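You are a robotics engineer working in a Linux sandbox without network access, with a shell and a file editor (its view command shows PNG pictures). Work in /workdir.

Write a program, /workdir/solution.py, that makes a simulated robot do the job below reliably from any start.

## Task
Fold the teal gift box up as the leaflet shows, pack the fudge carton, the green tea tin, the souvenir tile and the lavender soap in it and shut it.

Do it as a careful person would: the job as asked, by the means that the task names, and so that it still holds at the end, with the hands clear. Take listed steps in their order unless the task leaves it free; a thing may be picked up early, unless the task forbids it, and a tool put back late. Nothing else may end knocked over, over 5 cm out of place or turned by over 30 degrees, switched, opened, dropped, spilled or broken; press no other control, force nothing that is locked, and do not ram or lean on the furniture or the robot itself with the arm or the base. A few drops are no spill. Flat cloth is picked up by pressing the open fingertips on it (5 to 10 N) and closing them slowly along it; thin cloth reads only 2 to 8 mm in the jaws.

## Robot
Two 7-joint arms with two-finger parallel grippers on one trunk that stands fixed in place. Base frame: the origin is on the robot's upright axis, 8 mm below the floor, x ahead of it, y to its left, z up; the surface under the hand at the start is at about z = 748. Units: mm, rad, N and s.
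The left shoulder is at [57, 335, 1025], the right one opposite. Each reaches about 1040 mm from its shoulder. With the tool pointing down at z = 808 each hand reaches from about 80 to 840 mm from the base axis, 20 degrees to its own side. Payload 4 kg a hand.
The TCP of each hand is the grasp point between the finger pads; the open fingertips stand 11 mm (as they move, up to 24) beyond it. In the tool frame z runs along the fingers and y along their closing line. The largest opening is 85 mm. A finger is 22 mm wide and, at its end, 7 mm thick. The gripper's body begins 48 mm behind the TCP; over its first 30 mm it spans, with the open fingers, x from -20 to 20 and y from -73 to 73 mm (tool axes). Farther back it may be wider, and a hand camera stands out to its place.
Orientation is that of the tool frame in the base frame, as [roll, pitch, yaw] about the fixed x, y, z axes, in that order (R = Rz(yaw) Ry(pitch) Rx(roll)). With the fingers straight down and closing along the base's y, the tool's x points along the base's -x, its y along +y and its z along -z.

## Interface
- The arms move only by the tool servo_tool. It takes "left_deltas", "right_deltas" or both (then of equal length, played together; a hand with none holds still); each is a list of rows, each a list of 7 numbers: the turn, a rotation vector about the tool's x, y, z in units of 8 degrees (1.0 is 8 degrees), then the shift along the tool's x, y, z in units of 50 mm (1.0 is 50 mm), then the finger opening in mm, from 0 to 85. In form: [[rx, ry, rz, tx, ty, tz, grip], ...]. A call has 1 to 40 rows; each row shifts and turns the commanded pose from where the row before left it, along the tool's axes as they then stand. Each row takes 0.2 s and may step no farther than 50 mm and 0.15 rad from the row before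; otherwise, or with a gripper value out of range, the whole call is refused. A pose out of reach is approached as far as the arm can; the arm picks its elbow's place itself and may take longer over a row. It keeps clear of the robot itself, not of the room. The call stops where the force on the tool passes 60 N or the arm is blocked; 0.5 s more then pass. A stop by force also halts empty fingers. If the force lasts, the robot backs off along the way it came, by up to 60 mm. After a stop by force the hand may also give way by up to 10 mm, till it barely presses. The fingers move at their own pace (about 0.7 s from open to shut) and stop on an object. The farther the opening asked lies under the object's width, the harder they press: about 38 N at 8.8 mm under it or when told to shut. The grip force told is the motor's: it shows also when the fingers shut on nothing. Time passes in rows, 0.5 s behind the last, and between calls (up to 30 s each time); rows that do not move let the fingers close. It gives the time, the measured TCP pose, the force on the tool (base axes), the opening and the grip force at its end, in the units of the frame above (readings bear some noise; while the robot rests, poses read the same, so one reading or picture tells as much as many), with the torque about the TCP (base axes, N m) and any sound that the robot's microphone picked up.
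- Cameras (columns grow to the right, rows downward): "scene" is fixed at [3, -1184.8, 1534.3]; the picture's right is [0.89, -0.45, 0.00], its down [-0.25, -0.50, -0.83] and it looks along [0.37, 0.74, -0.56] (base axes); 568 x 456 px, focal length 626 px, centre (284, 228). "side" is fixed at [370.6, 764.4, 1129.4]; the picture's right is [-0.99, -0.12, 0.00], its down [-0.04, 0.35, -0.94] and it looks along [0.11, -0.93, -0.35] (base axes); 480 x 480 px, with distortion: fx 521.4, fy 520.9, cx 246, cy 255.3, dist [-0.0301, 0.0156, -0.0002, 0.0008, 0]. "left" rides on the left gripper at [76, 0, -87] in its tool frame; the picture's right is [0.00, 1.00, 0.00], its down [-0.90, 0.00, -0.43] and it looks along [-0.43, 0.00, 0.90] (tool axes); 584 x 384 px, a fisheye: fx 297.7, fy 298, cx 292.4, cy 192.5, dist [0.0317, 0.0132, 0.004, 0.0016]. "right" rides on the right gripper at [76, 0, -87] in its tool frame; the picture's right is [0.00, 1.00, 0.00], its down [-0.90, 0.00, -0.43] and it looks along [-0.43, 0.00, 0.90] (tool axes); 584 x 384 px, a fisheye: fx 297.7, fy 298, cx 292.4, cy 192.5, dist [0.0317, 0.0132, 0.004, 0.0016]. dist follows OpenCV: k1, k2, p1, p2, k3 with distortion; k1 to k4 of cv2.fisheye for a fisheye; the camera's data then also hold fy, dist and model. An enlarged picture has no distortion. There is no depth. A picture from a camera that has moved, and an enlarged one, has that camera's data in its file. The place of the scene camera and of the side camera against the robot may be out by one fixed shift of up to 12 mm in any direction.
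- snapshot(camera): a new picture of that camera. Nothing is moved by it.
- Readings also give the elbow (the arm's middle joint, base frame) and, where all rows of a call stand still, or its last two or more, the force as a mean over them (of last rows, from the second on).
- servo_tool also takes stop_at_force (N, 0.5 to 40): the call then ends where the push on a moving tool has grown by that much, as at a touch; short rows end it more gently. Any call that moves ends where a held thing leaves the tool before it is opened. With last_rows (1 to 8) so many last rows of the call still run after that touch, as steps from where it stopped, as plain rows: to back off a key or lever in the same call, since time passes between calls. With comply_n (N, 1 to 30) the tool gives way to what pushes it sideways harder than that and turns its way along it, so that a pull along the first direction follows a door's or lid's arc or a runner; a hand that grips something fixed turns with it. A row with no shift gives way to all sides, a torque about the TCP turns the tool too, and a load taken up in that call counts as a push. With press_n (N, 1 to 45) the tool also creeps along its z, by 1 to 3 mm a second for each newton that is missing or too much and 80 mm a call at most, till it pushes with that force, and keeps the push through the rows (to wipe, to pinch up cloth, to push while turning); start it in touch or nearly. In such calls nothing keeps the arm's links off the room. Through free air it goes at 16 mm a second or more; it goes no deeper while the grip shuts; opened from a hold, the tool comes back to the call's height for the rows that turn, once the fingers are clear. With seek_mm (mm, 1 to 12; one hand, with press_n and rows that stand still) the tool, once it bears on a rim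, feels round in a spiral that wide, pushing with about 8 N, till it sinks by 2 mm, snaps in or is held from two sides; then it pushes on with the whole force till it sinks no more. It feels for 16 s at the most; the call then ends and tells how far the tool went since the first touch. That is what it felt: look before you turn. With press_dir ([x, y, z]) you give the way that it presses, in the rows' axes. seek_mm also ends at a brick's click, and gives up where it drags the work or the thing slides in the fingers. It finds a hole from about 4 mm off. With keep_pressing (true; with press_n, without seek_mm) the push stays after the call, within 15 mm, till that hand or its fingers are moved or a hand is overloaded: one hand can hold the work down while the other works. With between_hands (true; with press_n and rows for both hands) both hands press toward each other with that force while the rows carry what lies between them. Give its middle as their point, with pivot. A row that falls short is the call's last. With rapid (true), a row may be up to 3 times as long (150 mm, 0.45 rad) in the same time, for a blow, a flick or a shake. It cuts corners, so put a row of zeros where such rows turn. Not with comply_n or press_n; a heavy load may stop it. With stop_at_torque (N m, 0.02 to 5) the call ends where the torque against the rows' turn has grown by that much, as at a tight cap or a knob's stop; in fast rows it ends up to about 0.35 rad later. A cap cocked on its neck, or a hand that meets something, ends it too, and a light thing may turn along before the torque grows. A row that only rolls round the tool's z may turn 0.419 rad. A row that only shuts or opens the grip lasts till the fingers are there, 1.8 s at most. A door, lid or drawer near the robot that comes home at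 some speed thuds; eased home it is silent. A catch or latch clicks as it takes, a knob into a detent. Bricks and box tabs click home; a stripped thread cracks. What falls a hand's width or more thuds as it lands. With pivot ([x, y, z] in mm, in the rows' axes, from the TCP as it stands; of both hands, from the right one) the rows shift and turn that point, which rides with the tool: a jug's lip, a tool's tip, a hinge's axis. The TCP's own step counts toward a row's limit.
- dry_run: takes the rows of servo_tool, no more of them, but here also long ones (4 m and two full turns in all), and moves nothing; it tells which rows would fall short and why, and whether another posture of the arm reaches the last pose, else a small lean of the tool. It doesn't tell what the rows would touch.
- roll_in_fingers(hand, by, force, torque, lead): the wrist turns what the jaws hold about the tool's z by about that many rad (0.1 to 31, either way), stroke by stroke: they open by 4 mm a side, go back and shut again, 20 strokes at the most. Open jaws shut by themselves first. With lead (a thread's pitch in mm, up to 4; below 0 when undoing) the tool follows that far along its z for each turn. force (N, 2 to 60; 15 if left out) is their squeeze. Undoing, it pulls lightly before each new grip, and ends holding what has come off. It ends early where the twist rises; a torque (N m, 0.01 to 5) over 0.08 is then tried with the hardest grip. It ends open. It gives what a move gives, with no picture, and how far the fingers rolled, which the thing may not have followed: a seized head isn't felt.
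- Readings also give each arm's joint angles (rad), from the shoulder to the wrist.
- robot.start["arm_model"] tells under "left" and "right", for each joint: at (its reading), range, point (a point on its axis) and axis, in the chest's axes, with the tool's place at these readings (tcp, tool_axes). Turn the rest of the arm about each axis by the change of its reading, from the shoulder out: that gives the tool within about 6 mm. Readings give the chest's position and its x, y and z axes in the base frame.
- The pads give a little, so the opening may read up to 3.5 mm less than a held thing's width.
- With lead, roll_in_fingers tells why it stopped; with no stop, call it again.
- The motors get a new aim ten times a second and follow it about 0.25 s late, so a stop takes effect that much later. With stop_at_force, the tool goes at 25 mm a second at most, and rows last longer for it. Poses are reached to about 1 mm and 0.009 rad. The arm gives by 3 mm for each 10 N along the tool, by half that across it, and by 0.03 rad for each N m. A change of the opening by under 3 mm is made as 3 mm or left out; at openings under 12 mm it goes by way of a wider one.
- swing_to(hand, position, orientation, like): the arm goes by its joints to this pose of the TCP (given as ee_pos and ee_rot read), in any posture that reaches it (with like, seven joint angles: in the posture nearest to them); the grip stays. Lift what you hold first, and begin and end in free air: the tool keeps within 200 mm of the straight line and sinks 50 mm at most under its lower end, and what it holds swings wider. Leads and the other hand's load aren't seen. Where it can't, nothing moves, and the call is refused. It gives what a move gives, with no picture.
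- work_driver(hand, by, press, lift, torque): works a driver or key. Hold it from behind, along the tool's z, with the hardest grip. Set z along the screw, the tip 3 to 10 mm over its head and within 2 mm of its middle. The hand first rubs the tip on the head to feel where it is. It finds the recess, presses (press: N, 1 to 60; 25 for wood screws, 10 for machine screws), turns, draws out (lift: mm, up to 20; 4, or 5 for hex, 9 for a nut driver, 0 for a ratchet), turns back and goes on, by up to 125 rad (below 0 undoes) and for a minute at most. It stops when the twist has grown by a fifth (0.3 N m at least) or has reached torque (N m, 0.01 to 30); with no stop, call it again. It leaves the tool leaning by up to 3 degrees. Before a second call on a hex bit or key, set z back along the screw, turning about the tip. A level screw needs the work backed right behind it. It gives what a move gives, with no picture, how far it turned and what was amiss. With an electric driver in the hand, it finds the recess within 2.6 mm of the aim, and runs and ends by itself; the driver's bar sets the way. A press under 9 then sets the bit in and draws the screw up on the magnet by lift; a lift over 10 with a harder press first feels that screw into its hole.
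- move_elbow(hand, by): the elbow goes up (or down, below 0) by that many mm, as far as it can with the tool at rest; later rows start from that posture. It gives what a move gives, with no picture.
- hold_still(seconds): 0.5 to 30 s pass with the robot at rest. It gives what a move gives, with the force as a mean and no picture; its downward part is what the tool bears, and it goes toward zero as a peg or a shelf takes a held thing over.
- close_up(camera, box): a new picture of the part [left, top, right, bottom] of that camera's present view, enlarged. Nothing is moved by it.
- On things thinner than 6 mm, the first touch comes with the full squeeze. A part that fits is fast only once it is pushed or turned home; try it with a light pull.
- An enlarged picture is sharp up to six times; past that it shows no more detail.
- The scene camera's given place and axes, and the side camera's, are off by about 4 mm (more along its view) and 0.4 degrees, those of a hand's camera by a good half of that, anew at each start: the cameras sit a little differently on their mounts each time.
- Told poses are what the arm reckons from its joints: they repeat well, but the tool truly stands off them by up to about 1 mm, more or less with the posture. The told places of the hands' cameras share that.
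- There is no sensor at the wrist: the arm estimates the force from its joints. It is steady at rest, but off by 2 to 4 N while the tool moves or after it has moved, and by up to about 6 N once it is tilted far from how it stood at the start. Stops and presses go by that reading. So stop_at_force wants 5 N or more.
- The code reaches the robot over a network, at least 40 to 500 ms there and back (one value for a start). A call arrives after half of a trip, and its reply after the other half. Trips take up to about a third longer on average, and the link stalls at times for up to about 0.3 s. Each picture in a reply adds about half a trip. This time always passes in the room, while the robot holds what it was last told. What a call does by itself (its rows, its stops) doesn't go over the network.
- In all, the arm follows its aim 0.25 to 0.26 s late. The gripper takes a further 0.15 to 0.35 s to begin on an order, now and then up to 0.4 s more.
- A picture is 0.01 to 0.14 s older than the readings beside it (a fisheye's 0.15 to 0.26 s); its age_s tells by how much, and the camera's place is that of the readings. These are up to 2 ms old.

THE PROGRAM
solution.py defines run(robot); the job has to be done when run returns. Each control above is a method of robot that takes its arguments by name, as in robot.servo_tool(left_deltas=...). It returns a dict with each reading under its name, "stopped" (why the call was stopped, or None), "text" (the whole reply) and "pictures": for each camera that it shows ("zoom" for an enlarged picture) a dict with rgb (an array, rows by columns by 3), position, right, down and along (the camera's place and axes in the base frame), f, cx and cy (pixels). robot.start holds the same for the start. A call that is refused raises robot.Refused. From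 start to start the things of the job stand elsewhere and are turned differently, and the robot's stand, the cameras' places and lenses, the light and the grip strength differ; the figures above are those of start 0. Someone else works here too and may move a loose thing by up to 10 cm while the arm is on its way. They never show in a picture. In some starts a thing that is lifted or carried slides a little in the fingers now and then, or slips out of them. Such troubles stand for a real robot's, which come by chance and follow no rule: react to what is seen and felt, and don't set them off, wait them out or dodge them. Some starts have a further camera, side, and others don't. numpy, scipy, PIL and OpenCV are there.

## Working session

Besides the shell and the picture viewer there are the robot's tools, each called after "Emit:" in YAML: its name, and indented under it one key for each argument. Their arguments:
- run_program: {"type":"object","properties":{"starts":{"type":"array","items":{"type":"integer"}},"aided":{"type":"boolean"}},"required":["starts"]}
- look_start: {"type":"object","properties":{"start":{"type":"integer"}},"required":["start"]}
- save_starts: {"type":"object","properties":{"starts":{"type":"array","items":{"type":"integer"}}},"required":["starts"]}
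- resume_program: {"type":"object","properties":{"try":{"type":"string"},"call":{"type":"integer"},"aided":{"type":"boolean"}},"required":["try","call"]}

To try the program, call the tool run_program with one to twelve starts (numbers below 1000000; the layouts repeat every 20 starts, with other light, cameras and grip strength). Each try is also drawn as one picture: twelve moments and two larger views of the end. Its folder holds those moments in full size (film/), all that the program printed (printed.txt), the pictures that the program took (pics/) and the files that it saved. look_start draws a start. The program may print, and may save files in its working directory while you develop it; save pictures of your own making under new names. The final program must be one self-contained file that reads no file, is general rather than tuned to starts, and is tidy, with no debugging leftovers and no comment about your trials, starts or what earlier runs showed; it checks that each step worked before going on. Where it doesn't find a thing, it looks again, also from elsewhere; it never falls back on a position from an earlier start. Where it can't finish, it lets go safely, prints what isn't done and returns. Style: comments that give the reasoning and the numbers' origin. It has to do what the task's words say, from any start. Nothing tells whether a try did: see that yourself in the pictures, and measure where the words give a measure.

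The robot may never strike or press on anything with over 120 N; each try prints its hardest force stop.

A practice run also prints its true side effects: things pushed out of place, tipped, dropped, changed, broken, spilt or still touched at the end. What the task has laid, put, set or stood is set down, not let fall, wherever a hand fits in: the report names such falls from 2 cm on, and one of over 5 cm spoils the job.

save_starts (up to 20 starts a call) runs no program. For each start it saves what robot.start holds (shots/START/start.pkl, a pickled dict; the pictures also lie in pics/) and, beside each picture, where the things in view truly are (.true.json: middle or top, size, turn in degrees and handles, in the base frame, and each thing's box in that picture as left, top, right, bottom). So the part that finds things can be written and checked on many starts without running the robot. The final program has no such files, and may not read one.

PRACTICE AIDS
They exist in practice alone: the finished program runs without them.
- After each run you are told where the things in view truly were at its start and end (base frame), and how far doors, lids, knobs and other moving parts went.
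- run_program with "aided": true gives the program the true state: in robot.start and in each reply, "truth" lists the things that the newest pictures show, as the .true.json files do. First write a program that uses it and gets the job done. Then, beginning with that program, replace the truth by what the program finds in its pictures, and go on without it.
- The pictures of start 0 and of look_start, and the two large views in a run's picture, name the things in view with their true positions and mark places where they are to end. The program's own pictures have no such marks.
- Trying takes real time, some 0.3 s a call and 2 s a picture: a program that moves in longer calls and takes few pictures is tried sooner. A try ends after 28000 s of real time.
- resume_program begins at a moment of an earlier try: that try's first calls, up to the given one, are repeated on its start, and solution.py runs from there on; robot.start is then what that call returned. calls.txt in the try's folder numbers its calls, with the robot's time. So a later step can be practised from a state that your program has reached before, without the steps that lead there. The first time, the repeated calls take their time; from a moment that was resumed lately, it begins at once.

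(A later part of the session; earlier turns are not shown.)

```bash
cd /workdir && wc -l src/*.py && cat build.sh && cat src/a_model.py src/c_arms.py
```

```text
  154 src/a_model.py
  280 src/b_vision.py
  138 src/c_arms.py
   84 src/d_table.py
  411 src/e_job.py
  211 src/f_pack.py
 1278 total
#!/bin/bash
# ./build.sh        -> final program ;  ./build.sh N -> with dev wrapper, runs steps 0..N
cd /workdir; cat src/*.py > solution.py
[ -n "$1" ] && { cat dev/tail.py; echo "LAST = $1"; } >> solution.py
python3 -m py_compile solution.py
"""Fold the teal gift box as its leaflet shows, pack the four gifts in it and shut it.

The blank is first slid to where both arms reach all round it. Then, in the leaflet's order: sides, front ears,
front wall, inner wall with its tabs, back ears, back wall and lid, wings and flap, packing, shutting.
Creased card springs back to about 0.6 of its fold, so a panel that has to stand by itself is folded to some
150 degrees and held there for a few seconds.

Box frame: origin under the middle of the base, y towards the lid, x towards the robot, z up. Where the lid lies
to the robot's left the frame is mirrored and the arms swap parts, so one set of moves serves both ways round.
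Lengths are in mm, angles in degrees, forces in N.
"""
import collections
import copy
import functools
import itertools
import re

import cv2
import numpy as np
from scipy.optimize import least_squares, minimize
from scipy.spatial.transform import Rotation

HANDS = ("left", "right")
SIDE = {"left": 1, "right": -1}
UP = np.array([0.0, 0.0, 1.0])


class Failed(Exception):
    """A step did not work and cannot be mended."""


def sin(angle):
    return np.sin(np.radians(angle))


def cos(angle):
    return np.cos(np.radians(angle))


def wrap(angle, period=360):
    return (angle + period / 2) % period - period / 2


def rotation(vector):
    """Matrix of a rotation vector given in degrees."""
    return cv2.Rodrigues(np.radians(np.asarray(vector, float)))[0]


def grid(xs, ys, z):
    x, y = np.meshgrid(xs, ys, indexing="ij")
    return np.stack([x, y, np.full(x.shape, float(z))], -1)


# ---------------------------------------------------------------------------------------------------- the box

# The blank as measured in enlarged pictures: half the base, the walls' height, the lid's length, the thickness.
HALF_X, HALF_Y, WALL, LID, CARD = 91.5, 86.5, 55.0, 163.0, 3.0


def symmetric(half):
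    return np.array(half + [(-x, y) for x, y in reversed(half)], float)


def cut_blank():
    """Each panel as (panel it hangs on, point on its crease, crease direction, outline when flat)."""
    panels = {
        "base": (None, None, None, symmetric([(91.5, -86.5), (91.5, 86.5)])),
        "front wall": ("base", (0, -86.5), (-1, 0), symmetric([(93, -86.5), (93, -141.5)])),
        "wall top": ("front wall", (0, -141.5), (-1, 0), symmetric([(89, -141.5), (89, -148.1)])),
        "inner wall": ("wall top", (0, -148.1), (-1, 0), symmetric(
            [(89, -148.1), (86.3, -201.8), (67, -201.8), (66, -204.8), (34, -204.8), (33, -201.8)])),
        "back wall": ("base", (0, 86.5), (1, 0), symmetric([(91, 86.5), (91, 141.5)])),
        "lid": ("back wall", (0, 141.5), (1, 0), symmetric([(87, 141.5), (87, 304.5)])),
        "flap": ("lid", (0, 304.5), (1, 0), symmetric([(82, 304.5), (70, 350.5)])),
    }
    side = np.array([(91.5, -83.3), (146.5, -83.3), (146.5, 83.3), (91.5, 83.3)])
    ear = np.array([(94.5, 83.3), (145, 83.3), (145, 124), (135.5, 143), (94.5, 143)])
    wing = np.array([(87, 297), (133, 280), (133, 200), (124, 181), (114, 166), (105, 156), (96, 150), (87, 148.0)])
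    for name, sx in (("far", -1), ("near", 1)):
        panels[f"{name} side"] = ("base", (sx * 91.5, 0), (0, -sx), side * (sx, 1))
        panels[f"{name} front ear"] = (f"{name} side", (0, -83.3), (-1, 0), ear * (sx, -1))
        panels[f"{name} back ear"] = (f"{name} side", (0, 83.3), (1, 0), ear * (sx, 1))
        panels[f"{name} wing"] = ("lid", (sx * 87, 0), (0, -sx), wing * (sx, 1))
    return panels


def along_outline(outline, spacing=6.0):
    """Evenly spaced points on an outline, corners left out, each with its outward direction."""
    turning = np.sign(cv2.contourArea(outline.astype(np.float32), oriented=True))
    points, outward = [], []
    for a, b in zip(outline, np.roll(outline, -1, 0)):
        length = np.linalg.norm(b - a)
        count = int(length / spacing)
        for k in range(count):
            points.append([*(a + (b - a) * (k + 0.5) / count), CARD / 2])
            outward.append(np.array([b[1] - a[1], a[0] - b[0], 0]) * turning / length)
    return np.array(points), np.array(outward)


def subdivided(outline):
    """An outline in short pieces, since a fisheye bends straight edges."""
    ends = zip(outline, np.roll(outline, -1, 0))
    points = np.vstack([np.linspace(a, b, int(np.linalg.norm(b - a) / 20) + 1, endpoint=False) for a, b in ends])
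    return np.column_stack([points, np.full(len(points), CARD / 2)])


PANELS = cut_blank()
EDGES = {name: along_outline(panel[3]) for name, panel in PANELS.items()}
OUTLINES = {name: subdivided(panel[3]) for name, panel in PANELS.items()}
END = {-1: "far", 1: "near"}


class Box:
    """Where the box stands and how far each crease is folded, as far as is known."""

    def __init__(self, x, y, z, heading):
        self.state = dict.fromkeys(PANELS, 0.0)
        self.state.update(x=x, y=y, z=z, heading=heading)    # heading: the way from the base to the lid
        self.mirrored = bool(sin(heading) > 0)

    def varied(self, changes):
        other = copy.copy(self)
        other.state = {**self.state, **changes}
        return other

    @property
    def origin(self):
        return np.array([self.state[key] for key in "xyz"], float)

    @property
    def axes(self):
        return rotation(UP * (self.state["heading"] - 90)) * (-1 if self.mirrored else 1, 1, 1)

    def to_world(self, points):
        return self.origin + np.asarray(points, float) @ self.axes.T

    def to_box(self, points):
        return (np.asarray(points, float) - self.origin) @ self.axes

    def placings(self):
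        """For each panel the turn and shift that take its points from the flat blank to the robot's frame."""
        placed = {"base": (self.axes, self.origin)}
        for name, (parent, point, direction, _) in PANELS.items():
            if parent:
                fold = rotation(np.array([*direction, 0]) * self.state[name])
                point = np.array([*point, CARD / 2])
                turn, shift = placed[parent]
                placed[name] = (turn @ fold, shift + turn @ (point - fold @ point))
        return placed

    def outlines(self):
        return [OUTLINES[name] @ turn.T + shift for name, (turn, shift) in self.placings().items()]


# ---------------------------------------------------------------------------------------------------- the arms

Pose = collections.namedtuple("Pose", "position axes grip")
FINGER_SIDE = np.array([-11.0, 0, 0])    # a finger is 22 mm wide; this is its side away from the camera
SHOULDER = {hand: np.array([57.0, 335 * SIDE[hand], 1025]) for hand in HANDS}
WRIST = 333    # from the fingertips to the wrist, by the arm model
REACH = (262, 712)    # from the shoulder to the wrist, some 20 mm inside what the elbow's stops allow


class Dropped(Exception):
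    """What a hand carried has left its fingers."""


def tip_length(opening):
    """How far the fingertips stand beyond the TCP: 24 mm shut and 11 mm open, on links of 57 mm."""
    return np.sqrt(57.15 ** 2 - (opening / 2 - 5.3) ** 2) - 32.9


def attitude(camera, towards=0.0, lean=0.0):
    """Tool axes with the fingers down and the camera on the side of one bearing, leaning towards another."""
    return rotation(np.array([-sin(towards), cos(towards), 0]) * lean) @ rotation(UP * camera) * (1, -1, -1)


def tips_at(point, axes, opening):
    return Pose(np.asarray(point, float) - axes[:, 2] * tip_length(opening), axes, opening)


def bearing(vector):
    return np.degrees(np.arctan2(vector[1], vector[0]))


def twist_and_lean(hand, axes):
    """An attitude as three numbers that can be blended without winding the last joint through its end stop."""
    lean = np.cross(-UP, axes[:, 2])
    size = np.linalg.norm(lean)
    lean *= np.degrees(np.arctan2(size, -axes[2, 2])) / max(size, 1e-12)
    middle = -45 * SIDE[hand]    # the forearm points about this way; the stop lies opposite
    return np.array([lean[0], lean[1], middle + wrap(bearing(rotation(-lean) @ axes[:, 0]) - middle)])


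def blend(hand, start, end, count):
    """count poses from just after start to end."""
    attitudes = np.linspace(twist_and_lean(hand, start.axes), twist_and_lean(hand, end.axes), count + 1)
    return [Pose(position, rotation((x, y, 0)) @ attitude(twist), end.grip)
            for position, (x, y, twist) in zip(np.linspace(start.position, end.position, count + 1), attitudes)][1:]


def row(start, end):
    turn = np.degrees(Rotation.from_matrix(start.axes.T @ end.axes).as_rotvec())
    return [*(turn / 8).tolist(), *((end.position - start.position) @ start.axes / 50).tolist(), float(end.grip)]


class Arms:
    """Moves by poses. The arms are springy (some 1.5 N a mm), so a push is given by aiming beyond the contact."""

    def __init__(self, robot):
        self.robot, self.reading = robot, robot.start
        self.aim = {hand: self.pose(hand)._replace(grip=85) for hand in HANDS}
        self.mounts = collections.defaultdict(lambda: np.zeros(6))

    def pose(self, hand):
        axes = Rotation.from_euler("xyz", self.reading[f"{hand}_ee_rot"]).as_matrix()
        return Pose(np.array(self.reading[f"{hand}_ee_pos"], float), axes, self.reading[f"{hand}_width"])

    def tips(self, hand):
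        pose = self.pose(hand)
        return pose.position + pose.axes[:, 2] * tip_length(pose.grip)

    def give(self, hand):
        """How far the hand is held off its aim."""
        return self.pose(hand).position - self.aim[hand].position

    def picture(self, camera):
        return Picture(self.robot.snapshot(camera=camera)["pictures"][camera], self.mounts[camera])

    def wait(self, seconds):
        self.reading = self.robot.hold_still(seconds=seconds)

    def swing(self, hand, pose, like):
        orientation = Rotation.from_matrix(pose.axes).as_euler("xyz").tolist()
        self.reading = self.robot.swing_to(hand=hand, position=pose.position.tolist(), orientation=orientation, like=like)
        self.aim[hand] = pose._replace(grip=self.aim[hand].grip)

    def move(self, paths, step=40.0, turn=8.0, rest=0, carrying=False, **options):
        """Takes each hand through its poses, by at most step mm and turn degrees a row, then rests for some rows."""
        tracks = {hand: [self.aim[hand]] for hand in paths}
        for index in range(max(map(len, paths.values()))):
            ends = {hand: path[min(index, len(path) - 1)] for hand, path in paths.items()}
            count = 1
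            for hand, end in ends.items():
                poses = tracks[hand][-1:] + blend(hand, tracks[hand][-1], end, 8)
                rows = 8 * np.array([row(*pair) for pair in zip(poses, poses[1:])])
                count = max(count, np.linalg.norm(rows[:, :3], axis=1).max() * 8 / turn,
                            np.linalg.norm(rows[0, 3:6]) * 50 / step)
            for hand, end in ends.items():
                tracks[hand] += blend(hand, tracks[hand][-1], end, int(np.ceil(count - 1e-3)))
        tracks = {hand: track[1:] + track[-1:] * rest for hand, track in tracks.items()}
        while all(tracks.values()):
            deltas = {f"{hand}_deltas": [row(*pair) for pair in zip([self.aim[hand]] + track, track[:40])]
                      for hand, track in tracks.items()}
            self.reading = self.robot.servo_tool(**deltas, **options)
            stopped = self.reading["stopped"]
            if not stopped:
                self.aim.update({hand: track[:40][-1] for hand, track in tracks.items()})
                tracks = {hand: track[40:] for hand, track in tracks.items()}
                continue
            found = re.search(r"row (\d+)", stopped)
            done = int(found.group(1)) if found else 40
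            self.aim.update({hand: self.pose(hand)._replace(grip=track[:done][-1].grip) for hand, track in tracks.items()})
            if "as was asked" in stopped:
                return
            if "left the tool" not in stopped:
                raise Failed(f"an arm was stopped: {stopped}")
            if carrying:
                raise Dropped
            # The robot also stops when card that merely lay against both fingers comes off them: go on from there.
            tracks = {hand: track[done:] and blend(hand, self.aim[hand], track[done], 4) + track[done + 1:]
                      for hand, track in tracks.items()}

    def travel(self, paths, rest=1, **options):
        """A move through free air, which has to arrive."""
        self.move(paths, rest=rest, **options)
        for hand in paths:
            if np.linalg.norm(self.give(hand)) > 12:
                raise Failed(f"the {hand} hand did not get where it was sent")

    def set_grip(self, hand, opening):
        """Opens or shuts the fingers where they are, and gives the opening that they reach."""
        self.move({hand: [self.aim[hand]._replace(grip=opening)]}, rest=1)
        return self.pose(hand).grip

    def raised(self, hand, height, grip=None):
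        """The pose straight above the hand with its TCP no lower than height."""
        aim = self.aim[hand]
        position = np.maximum(self.pose(hand).position, (-np.inf, -np.inf, height))
        return Pose(position, aim.axes, aim.grip if grip is None else grip)
```

```bash
cd /workdir && cat src/b_vision.py src/d_table.py
```

```text
# ---------------------------------------------------------------------------------------------------- seeing

class Picture:
    """One camera picture. Its mount (shift and turn in the camera's axes) corrects the camera's told place."""

    def __init__(self, data, mount):
        self.data, self.mount = data, mount
        self.position = np.array(data["position"], float)
        self.axes = np.array([data["right"], data["down"], data["along"]], float).T
        self.rgb = cv2.GaussianBlur(np.asarray(data["rgb"], np.float32), (0, 0), 0.6)
        red, green, blue = np.moveaxis(self.rgb, -1, 0)
        # Colour ratios hold in light and shade: teal reads about 0.35, wood 0.3, the robot's greys under 0.1.
        cyan = np.minimum(green, blue)
        self.tealness = (cyan - red) / (cyan + red + 20)
        self.teal = (self.tealness > 0.13) & (blue < 1.35 * green) & (green < 1.35 * blue)
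        warmth = (red - blue) / (red + blue + 20)
        self.wood = (warmth > max(0.12, np.percentile(warmth, 85) - 0.16)) & (red > green)
        self.evidence = np.where(self.teal, 1, np.where(self.wood, -1, -0.1)).astype(np.float32)
        self.contrast = cyan - red

    def project(self, points):
        """Pixel (column, row) of points in the robot's frame, by OpenCV's lens models."""
        local = ((points - self.position) @ self.axes - self.mount[:3]) @ rotation(self.mount[3:])
        x, y, z = np.moveaxis(local, -1, 0)
        k = self.data.get("dist")
        if self.data.get("model") == "fisheye":
            radius = np.hypot(x, y) + 1e-9
            angle = np.arctan2(radius, z)
            scale = angle * np.polyval([*k[::-1], 1], angle ** 2) / radius
            u, v = x * scale, y * scale
        else:
            u, v = x / np.maximum(z, 1), y / np.maximum(z, 1)
            if k is not None:
                r2 = np.minimum(u * u + v * v, 1.5)
                scale = np.polyval([k[4], k[1], k[0], 1], r2)
                u, v = u * scale, v * scale
        focal = self.data["f"]
        return np.stack([self.data["cx"] + focal * u, self.data["cy"] + self.data.get("fy", focal) * v], -1) - 0.5

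    def read(self, layer, points):
        """Values of one of this picture's layers at a table of points; 0 outside the picture."""
        return sample(layer, self.project(points))

    def silhouette(self, box):
        mask = np.zeros(self.teal.shape, np.uint8)
        for outline in box.outlines():
            corners = np.clip(self.project(outline), -3000, 3000)
            cv2.fillPoly(mask, [np.int32(np.round(corners * 8))], 1, shift=3)
        return mask


def sample(layer, pixels):
    pixels = np.clip(pixels, -9, 9000).astype(np.float32)
    return cv2.remap(np.asarray(layer, np.float32), pixels[..., 0], pixels[..., 1], cv2.INTER_LINEAR)


def agreement(box, pictures):
    """How much teal, less how much bare table, the pictures show where this box would be."""
    return sum(float(picture.evidence[picture.silhouette(box) > 0].sum()) for picture in pictures)


def find_blank(pictures, table):
    """The flat blank's rough place: its shape is tried at every turn on a map of the table top."""
    cell, radius = 5, 75
    points = grid(np.arange(-100, 1200, cell), np.arange(-900, 900, cell), table + CARD)
    seen = np.array([picture.read(picture.evidence, points) for picture in pictures])
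    teal_map = (seen.sum(0) / np.maximum(np.abs(seen).sum(0), 1)).astype(np.float32)
    best, found = 0.45, None    # the right place scores 0.7 or more
    for heading in range(-180, 180, 4):
        shape = np.zeros((2 * radius + 1,) * 2, np.float32)
        for outline in Box(0, 0, 0, heading).outlines():
            cv2.fillPoly(shape, [np.int32(np.round(outline[:, 1::-1] / cell + radius))], 1)
        pattern = 2 * shape - cv2.dilate(shape, np.ones((9, 9)))
        scores = cv2.matchTemplate(teal_map, pattern / np.abs(pattern).sum(), cv2.TM_CCORR)
        row, column = np.unravel_index(scores.argmax(), scores.shape)
        if scores[row, column] > best:
            best, found = scores[row, column], Box(*points[row + radius, column + radius, :2], table, heading)
    return found


def match_edges(box, picture, reach):
    """Where the box's outline against the table really runs, within reach pixels of where it is expected.

    Gives, by panel, the outline points on the flat blank, their outward directions and the pixels found.
    """
    mask = cv2.morphologyEx(picture.silhouette(box), cv2.MORPH_CLOSE, np.ones((5, 5))).astype(np.float32)
    offsets = np.arange(-reach - 3, reach + 3.01, 0.5)
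    matches = {}
    for name, (turn, shift) in box.placings().items():
        points, outward = EDGES[name]
        # Cut edges are brown, so the teal outline is that of the face that is turned to the camera.
        ray = picture.position - (turn @ points.mean(0) + shift)
        facing = turn[:, 2] @ ray / np.linalg.norm(ray)
        if abs(facing) < 0.15:
            continue
        points = points + UP * np.sign(facing) * CARD / 2
        pixels = picture.project(points @ turn.T + shift)
        along = picture.project((points + np.cross(outward, UP)) @ turn.T + shift) - pixels
        beyond = picture.project((points + outward) @ turn.T + shift) - pixels
        normals = along[:, ::-1] * (1, -1) / (np.linalg.norm(along, axis=1, keepdims=True) + 1e-9)
        normals *= np.sign((normals * beyond).sum(1, keepdims=True))
        lines = pixels[:, None] + offsets[:, None] * normals[:, None]
        contrast, evidence = sample(picture.contrast, lines), sample(picture.evidence, lines)
        # An edge is the steepest fall in colour with teal 3 px (6 samples) before it and wood 3 px behind it.
        falls = (contrast[:, 4:-8] - contrast[:, 8:-4]) * (evidence[:, :-12] > 0.5) * (evidence[:, 12:] < -0.7)
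        weights = np.maximum(falls - 0.7 * falls.max(1, keepdims=True), 0)
        weights *= np.abs(np.arange(falls.shape[1]) - falls.argmax(1)[:, None]) < 5
        distances = weights @ offsets[6:-6] / (weights.sum(1) + 1e-9)
        good = (falls.max(1) > 10) & (sample(mask, lines)[:, offsets >= 2.5].max(1) < 0.5)
        if good.any():
            matches[name] = (points[good], normals[good], (pixels + distances[:, None] * normals)[good])
    return matches


def fit_box(box, pictures, spreads, reaches=(14, 6, 3), mounts=()):
    """Fits the values named in spreads (how far each may be off), and any camera mounts given, to the outline.

    Gives the fitted box and the number of outline points that lie within a pixel of it.
    """
    keys = list(spreads)
    # The mounts' spread is the told one: a good 2 mm and 0.2 degrees.
    spread = np.array([*spreads.values(), *[2, 2, 2, 0.25, 0.25, 0.25] * len(mounts)], float)
    expected = np.array([*(box.state[key] for key in keys), *np.zeros(6 * len(mounts))])
    values = np.concatenate([expected[:len(keys)], *mounts])

    def apply(values):
        for mount, new in zip(mounts, values[len(keys):].reshape(-1, 6)):
            mount[:] = new
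        return box.varied(dict(zip(keys, values)))

    def misses(values, matched):
        placed = apply(values).placings()
        result = [np.zeros(0)]
        for picture, matches in matched:
            if matches:
                points = np.vstack([match[0] @ placed[name][0].T + placed[name][1] for name, match in matches.items()])
                normals, found = (np.vstack([match[k] for match in matches.values()]) for k in (1, 2))
                result.append(((picture.project(points) - found) * normals).sum(1))
        return np.concatenate(result)

    def residuals(values, matched, tolerance):
        miss = misses(values, matched)
        robust = np.sign(miss) * tolerance * np.sqrt(np.log1p((miss / tolerance) ** 2))
        return np.concatenate([robust, (values - expected) / spread])

    for reach in reaches:
        matched = [(picture, match_edges(apply(values), picture, reach)) for picture in pictures]
        values = least_squares(residuals, values, x_scale=spread, args=(matched, reach / 4), max_nfev=12).x
    return apply(values), int((np.abs(misses(values, matched)) < 1).sum())


def rounded_rectangle(u, v, half_u, half_v, radius):
    """Signed distance from the outline of a rectangle with round corners."""
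    a, b = np.abs(u) - half_u + radius, np.abs(v) - half_v + radius
    return np.hypot(np.maximum(a, 0), np.maximum(b, 0)) + np.minimum(np.maximum(a, b), 0) - radius


def lettering(u, v, word, length, height, weight):
    """1 on the strokes of a word that fills length by height round the origin, else 0."""
    sheet = np.zeros((120, 1200), np.uint8)
    cv2.putText(sheet, word, (20, 80), cv2.FONT_HERSHEY_TRIPLEX, 2, 255, weight)
    left, top, wide, high = cv2.boundingRect(sheet)
    return sample(sheet, np.stack([left + (0.5 + u / length) * wide, top + (0.5 - v / height) * high], -1)) / 255


# The print on each gift's top, as brightness over (along, across) in mm from its middle.
def fudge_print(u, v):
    frame = np.abs(rounded_rectangle(u, v, 38.8, 17.4, 5)) < 0.6
    small_print = (np.abs(u) < 28) & (np.abs(v + 9.7) < 2)
    return 1 - 0.7 * frame - 0.7 * lettering(u, v - 4.5, "FUDGE", 55, 11.5, 6) - 0.25 * small_print


def tin_print(u, v):
    words = lettering(u, v - 4, "GREEN", 26, 5.5, 5) + lettering(u, v + 4, "TEA", 15, 5.5, 5)
    return 0.3 + 0.7 * (np.abs(np.hypot(u, v) - 20.6) < 0.6) + 0.7 * words


def tile_print(u, v):
    far, near = np.maximum(np.abs(u), np.abs(v)), np.minimum(np.abs(u), np.abs(v))
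    flower = (np.hypot(far - 6.7, near) < 4.8) | (far < 4)
    return 1 - 0.75 * ((np.abs(far - 22.3) < 1.1) | (far + near < 19) & ~flower) - 0.25 * (np.hypot(u, v) < 3.2)


def soap_print(u, v):
    words = lettering(u, v - 5, "LAVENDER", 46, 6.5, 4) + lettering(u, v + 6.3, "soap", 24, 9, 4)
    return 0.5 + 0.5 * (rounded_rectangle(u, v, 28, 14.3, 8) < 0) - 0.6 * words


class Gift:
    """A thing to pack. A good grip on it repeats every grip_period degrees; hue holds on a share of its top."""

    def __init__(self, name, size, drawing, grip_period, berth, share, hue):
        self.name, self.drawing, self.grip_period, self.berth = name, drawing, grip_period, berth
        self.length, self.width, self.height = size
        self.share, self.hue = share, hue
        self.place, self.turn = None, 0.0    # the middle of its underside, the direction of its length

    def distance(self, u, v):
        radius = self.width / 2 if self.grip_period < 90 else 2
        return rounded_rectangle(u, v, self.length / 2, self.width / 2, radius)

    def gap(self, points):
        """How far points of the robot's frame are from it, seen from above."""
        u, v, _ = np.moveaxis((points - self.place) @ rotation(UP * self.turn), -1, 0)
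        return self.distance(u, v)

    def corners(self):
        half = np.array([self.length, self.width, 0]) / 2
        return self.place + (grid((-1, 0, 1), (-1, 1), 0).reshape(-1, 3) * half) @ rotation(UP * self.turn).T

    @functools.lru_cache(maxsize=512)
    def pattern(self, turn, cell, blur):
        """The turned print as a camera would blur it, and the top's extent, on a square of cells."""
        count = int(np.hypot(self.length, self.width) / 2 / cell)
        steps = (np.arange(3 * (2 * count + 1)) - 3 * count - 1) * cell / 3
        u, v, _ = np.moveaxis(grid(steps, steps, 0) @ rotation(UP * turn), -1, 0)
        drawn = cv2.GaussianBlur(self.drawing(u, v).astype(np.float32), (0, 0), 3 * blur / cell)
        return drawn[1::3, 1::3], self.distance(u, v)[1::3, 1::3] < -blur

    def search(self, picture, middle, radius):
        """Best match of the print within radius of middle (at the underside's height): score, place and turn."""
        top = np.asarray(middle) + UP * self.height
        steps = np.arange(-radius - 50, radius + 50.0)
        colours = cv2.GaussianBlur(picture.read(picture.rgb, top + grid(steps, steps, 0)), (0, 0), 0.9)[::2, ::2]
        view = colours[..., 0] + colours[..., 1]
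        right_hue = cv2.blur(np.float32(self.hue(*np.moveaxis(colours, -1, 0))), (21, 21)) > 0.75 * self.share
        candidates = []
        for turn in np.arange(0, 360, 7.5):
            drawn, mask = self.pattern(turn, 2.0, 1.5)
            drawn, rim = (drawn - drawn[mask].mean()) * mask, len(mask) // 2
            total, squares = (cv2.matchTemplate(layer, np.float32(mask), cv2.TM_CCORR) for layer in (view, view ** 2))
            # A floor of a few grey levels under the spread keeps the wood's faint grain from scoring.
            spread = np.sqrt(np.maximum(squares - total ** 2 / mask.sum(), 0) + 36 * mask.sum())
            scores = cv2.matchTemplate(view, drawn / np.linalg.norm(drawn), cv2.TM_CCORR) / spread
            scores *= right_hue[rim:-rim, rim:-rim]
            index = np.unravel_index(scores.argmax(), scores.shape)
            candidates.append((scores[index], *steps[::2][np.array(index) + rim], turn))
        best = [(x, y, turn) for score, x, y, turn in sorted(candidates)[-4:] if score > 0.3]
        results = [self.refine(picture, top + (x, y, 0), turn) for x, y, turn in best]
        return max(results, key=lambda result: result[0], default=(0, None, None))

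    def refine(self, picture, top, turn):
        brightness = picture.rgb[..., 0] + picture.rgb[..., 1]
        pixel = np.linalg.norm(top - picture.position) / picture.data["f"]
        drawn, mask = self.pattern(0, 1.0, round(max(0.9, pixel), 1))
        steps = np.arange(len(mask)) - len(mask) // 2
        points = grid(steps, steps, 0)[mask]
        # Glare lies over a glossy top as a smooth slope, which is taken out before comparing.
        slopes = np.linalg.qr(points + UP)[0]
        drawn = drawn[mask] - slopes @ (drawn[mask] @ slopes)

        def laid(change):
            return top + (change[0], change[1], 0) + points[None] @ rotation(UP * (turn + change[2])).T

        def misfit(change):
            seen = picture.read(brightness, laid(change))[0]
            seen = seen - slopes @ (seen @ slopes)
            return -(seen @ drawn) / np.linalg.norm(drawn) / np.sqrt(seen @ seen + 16 * len(seen))

        simplex = np.vstack([np.zeros(3), np.diag([1.5, 1.5, 3])])
        best = minimize(misfit, simplex[0], method="Nelder-Mead", options=dict(initial_simplex=simplex, xatol=0.05))
        right_hue = self.hue(*picture.read(picture.rgb, laid(best.x))[0].T).mean() > self.share
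        return -best.fun * right_hue, top + (best.x[0], best.x[1], -self.height), turn + best.x[2]


def list_gifts():
    """The gifts, each with its berth (x, y) in the box.

    They lie in two columns with their length along y. That leaves a finger's room between the columns, the
    knuckles clear of the sides, and 10 mm at the walls for the wings and the flap.
    """
    return [
        Gift("fudge carton", (85, 42, 20), fudge_print, 180, (37, -23), 0.8,
             lambda r, g, b: (r > 1.08 * g) & (g > b) & (r > 50)),
        Gift("green tea tin", (52, 52, 21), tin_print, 15, (-32, -33), 0.65, lambda r, g, b: (g > r) & (g > b + 5)),
        Gift("souvenir tile", (50, 50, 16), tile_print, 90, (33, 49), 0.3, lambda r, g, b: b > 0.9 * r),
        Gift("lavender soap", (70, 44, 20), soap_print, 180, (-36, 34), 0.2, lambda r, g, b: (r > g) & (b > g + 15)),
    ]


# ---------------------------------------------------------------------------------------------------- the table

# Room round the blank, in the box frame: what it sweeps when slid, and where fingers come down when it is folded.
SLIDING_ROOM = np.float32(symmetric([(103, -220), (160, -155), (160, 155), (148, 295), (85, 365)]))
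FOLDING_ROOM = np.float32(symmetric([(110, -255), (168, -160), (192, -30), (192, 30), (168, 160), (155, 300), (95, 375)]))
BLANK_MIDDLE = np.array([0.0, 75, 0])


def part_way(start, end, share):
    """The blank on its way between two places, turning about its middle."""
    moved = start.varied({"heading": start.state["heading"] + share * wrap(end.state["heading"] - start.state["heading"])})
    middle = (1 - share) * start.to_world(BLANK_MIDDLE) + share * end.to_world(BLANK_MIDDLE)
    x, y, _ = middle - moved.axes @ BLANK_MIDDLE
    return moved.varied({"x": x, "y": y})


def in_the_way(points, start, end, margin=0):
    """Whether any of these points lies in the room needed to slide the blank from start to end and fold it there."""
    rooms = [(end, FOLDING_ROOM)] + [(part_way(start, end, share), SLIDING_ROOM) for share in (0, 0.35, 0.7)]
    return any(cv2.pointPolygonTest(room, (float(x), float(y)), True) > -margin
               for box, room in rooms for x, y, _ in box.to_box(points))


class Table:
    """A map of the table top: what was seen as wood, or holds the blank or a gift. The rest is floor or obstacle."""

    CELL, CORNER = 5, np.array([100, -800])

    def __init__(self, pictures, blank, gifts):
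        xs, ys = (np.arange(low, high, self.CELL) for low, high in zip(self.CORNER, (1000, 800)))
        self.points = grid(xs, ys, blank.state["z"])
        free = np.uint8(np.max([picture.read(picture.wood, self.points) for picture in pictures], 0) > 0.9)
        for outline in blank.outlines():
            cv2.fillPoly(free, [self.cells(outline)[:, ::-1].copy()], 1)
        for gift in gifts:
            free[gift.gap(self.points) < 15] = 1
        free = cv2.medianBlur(free, 5)
        self.room = cv2.distanceTransform(free, cv2.DIST_L2, 5) * self.CELL
        # What is not table beyond the blank's line is the leaflet on its stand, or the wall; both stand high.
        low = free | np.uint8(self.points[..., 0] < 560)
        self.headroom = cv2.distanceTransform(low, cv2.DIST_L2, 5) * self.CELL

    def cells(self, points):
        cells = np.round((np.asarray(points)[..., :2] - self.CORNER) / self.CELL)
        return np.int32(np.clip(cells, 0, np.array(self.points.shape[:2]) - 1))

    def lack(self, layer, points, wanted):
        """By how much, in all, points have less than the wanted room."""
        cells = self.cells(points)
        return float(np.maximum(wanted - layer[cells[..., 0], cells[..., 1]], 0).sum())

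    def work_place(self, blank, gifts):
        """Where to fold: square to the robot, on the table, clear of the leaflet, with few gifts to move first."""
        hand = HANDS[blank.mirrored]
        side = SIDE[hand]
        candidates = []
        for x, y, skew in itertools.product(range(410, 551, 10), range(-30, 131, 10), range(-12, 13, 4)):
            place = blank.varied({"x": x, "y": side * y, "heading": skew - 90 * side})
            # Both arms have most to spare 480 mm out; the farther out, the nearer to the folding arm it has to be.
            cost = ((x - 480) / 35) ** 2 + ((y - 65 - 0.7 * (x - 480)) / 30) ** 2 + (skew / 5) ** 2
            cost += self.lack(self.room, place.to_world(grid((-90, 90), (-87, 87, 300), 0)), 20)
            cost += self.lack(self.headroom, place.to_world(grid([-165], (-110, -40, 40, 110), 0)), 40) / 3
            cost += self.lack(self.headroom, place.to_world(grid([-135], (200, 290), 0)), 50) / 3
            cost += self.lack(self.headroom, part_way(blank, place, 0.5).to_world(grid([-140], (-140, 70, 280), 0)), 15) / 3
            # The folding arm's wrist is farthest out, and nearest in, at the lid's wings.
            far, near = np.linalg.norm(place.to_world([(-250, -145, 420), (240, -110, 445)]) - SHOULDER[hand], axis=1)
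            cost += (max(far - REACH[1], 0) + max(REACH[0] + 20 - near, 0)) / 2
            # The finger that lifts the near side must not catch on the table's edge.
            rim = self.room[tuple(self.cells(place.to_world(grid((138, 168), [0], 0))).T)] > 0
            candidates.append((cost + 4 * (rim.any() and not rim.all()), place))
        best = sorted(candidates, key=lambda candidate: candidate[0])[:150]
        return min(best, key=lambda each: each[0] + 2 * sum(in_the_way(g.corners(), blank, each[1]) for g in gifts))[1]

    def spare_place(self, gift, hand, others, start, end):
        """The nearest free spot for a gift, in easy reach and out of the blank's way from start to end."""
        spots = self.points[::3, ::3].reshape(-1, 3)
        for spot in spots[np.argsort(np.linalg.norm(spots - gift.place, axis=1))]:
            if (280 < np.linalg.norm((spot - SHOULDER[hand])[:2]) < 660 and spot[1] * SIDE[hand] > 120
                    and not self.lack(self.room, spot, 60) and not self.lack(self.headroom, spot, 100)
                    and all(other.gap(spot) > 80 for other in others) and not in_the_way([spot], start, end, 60)):
                return spot
        raise Failed(f"there is no free place to set the {gift.name} aside")
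```

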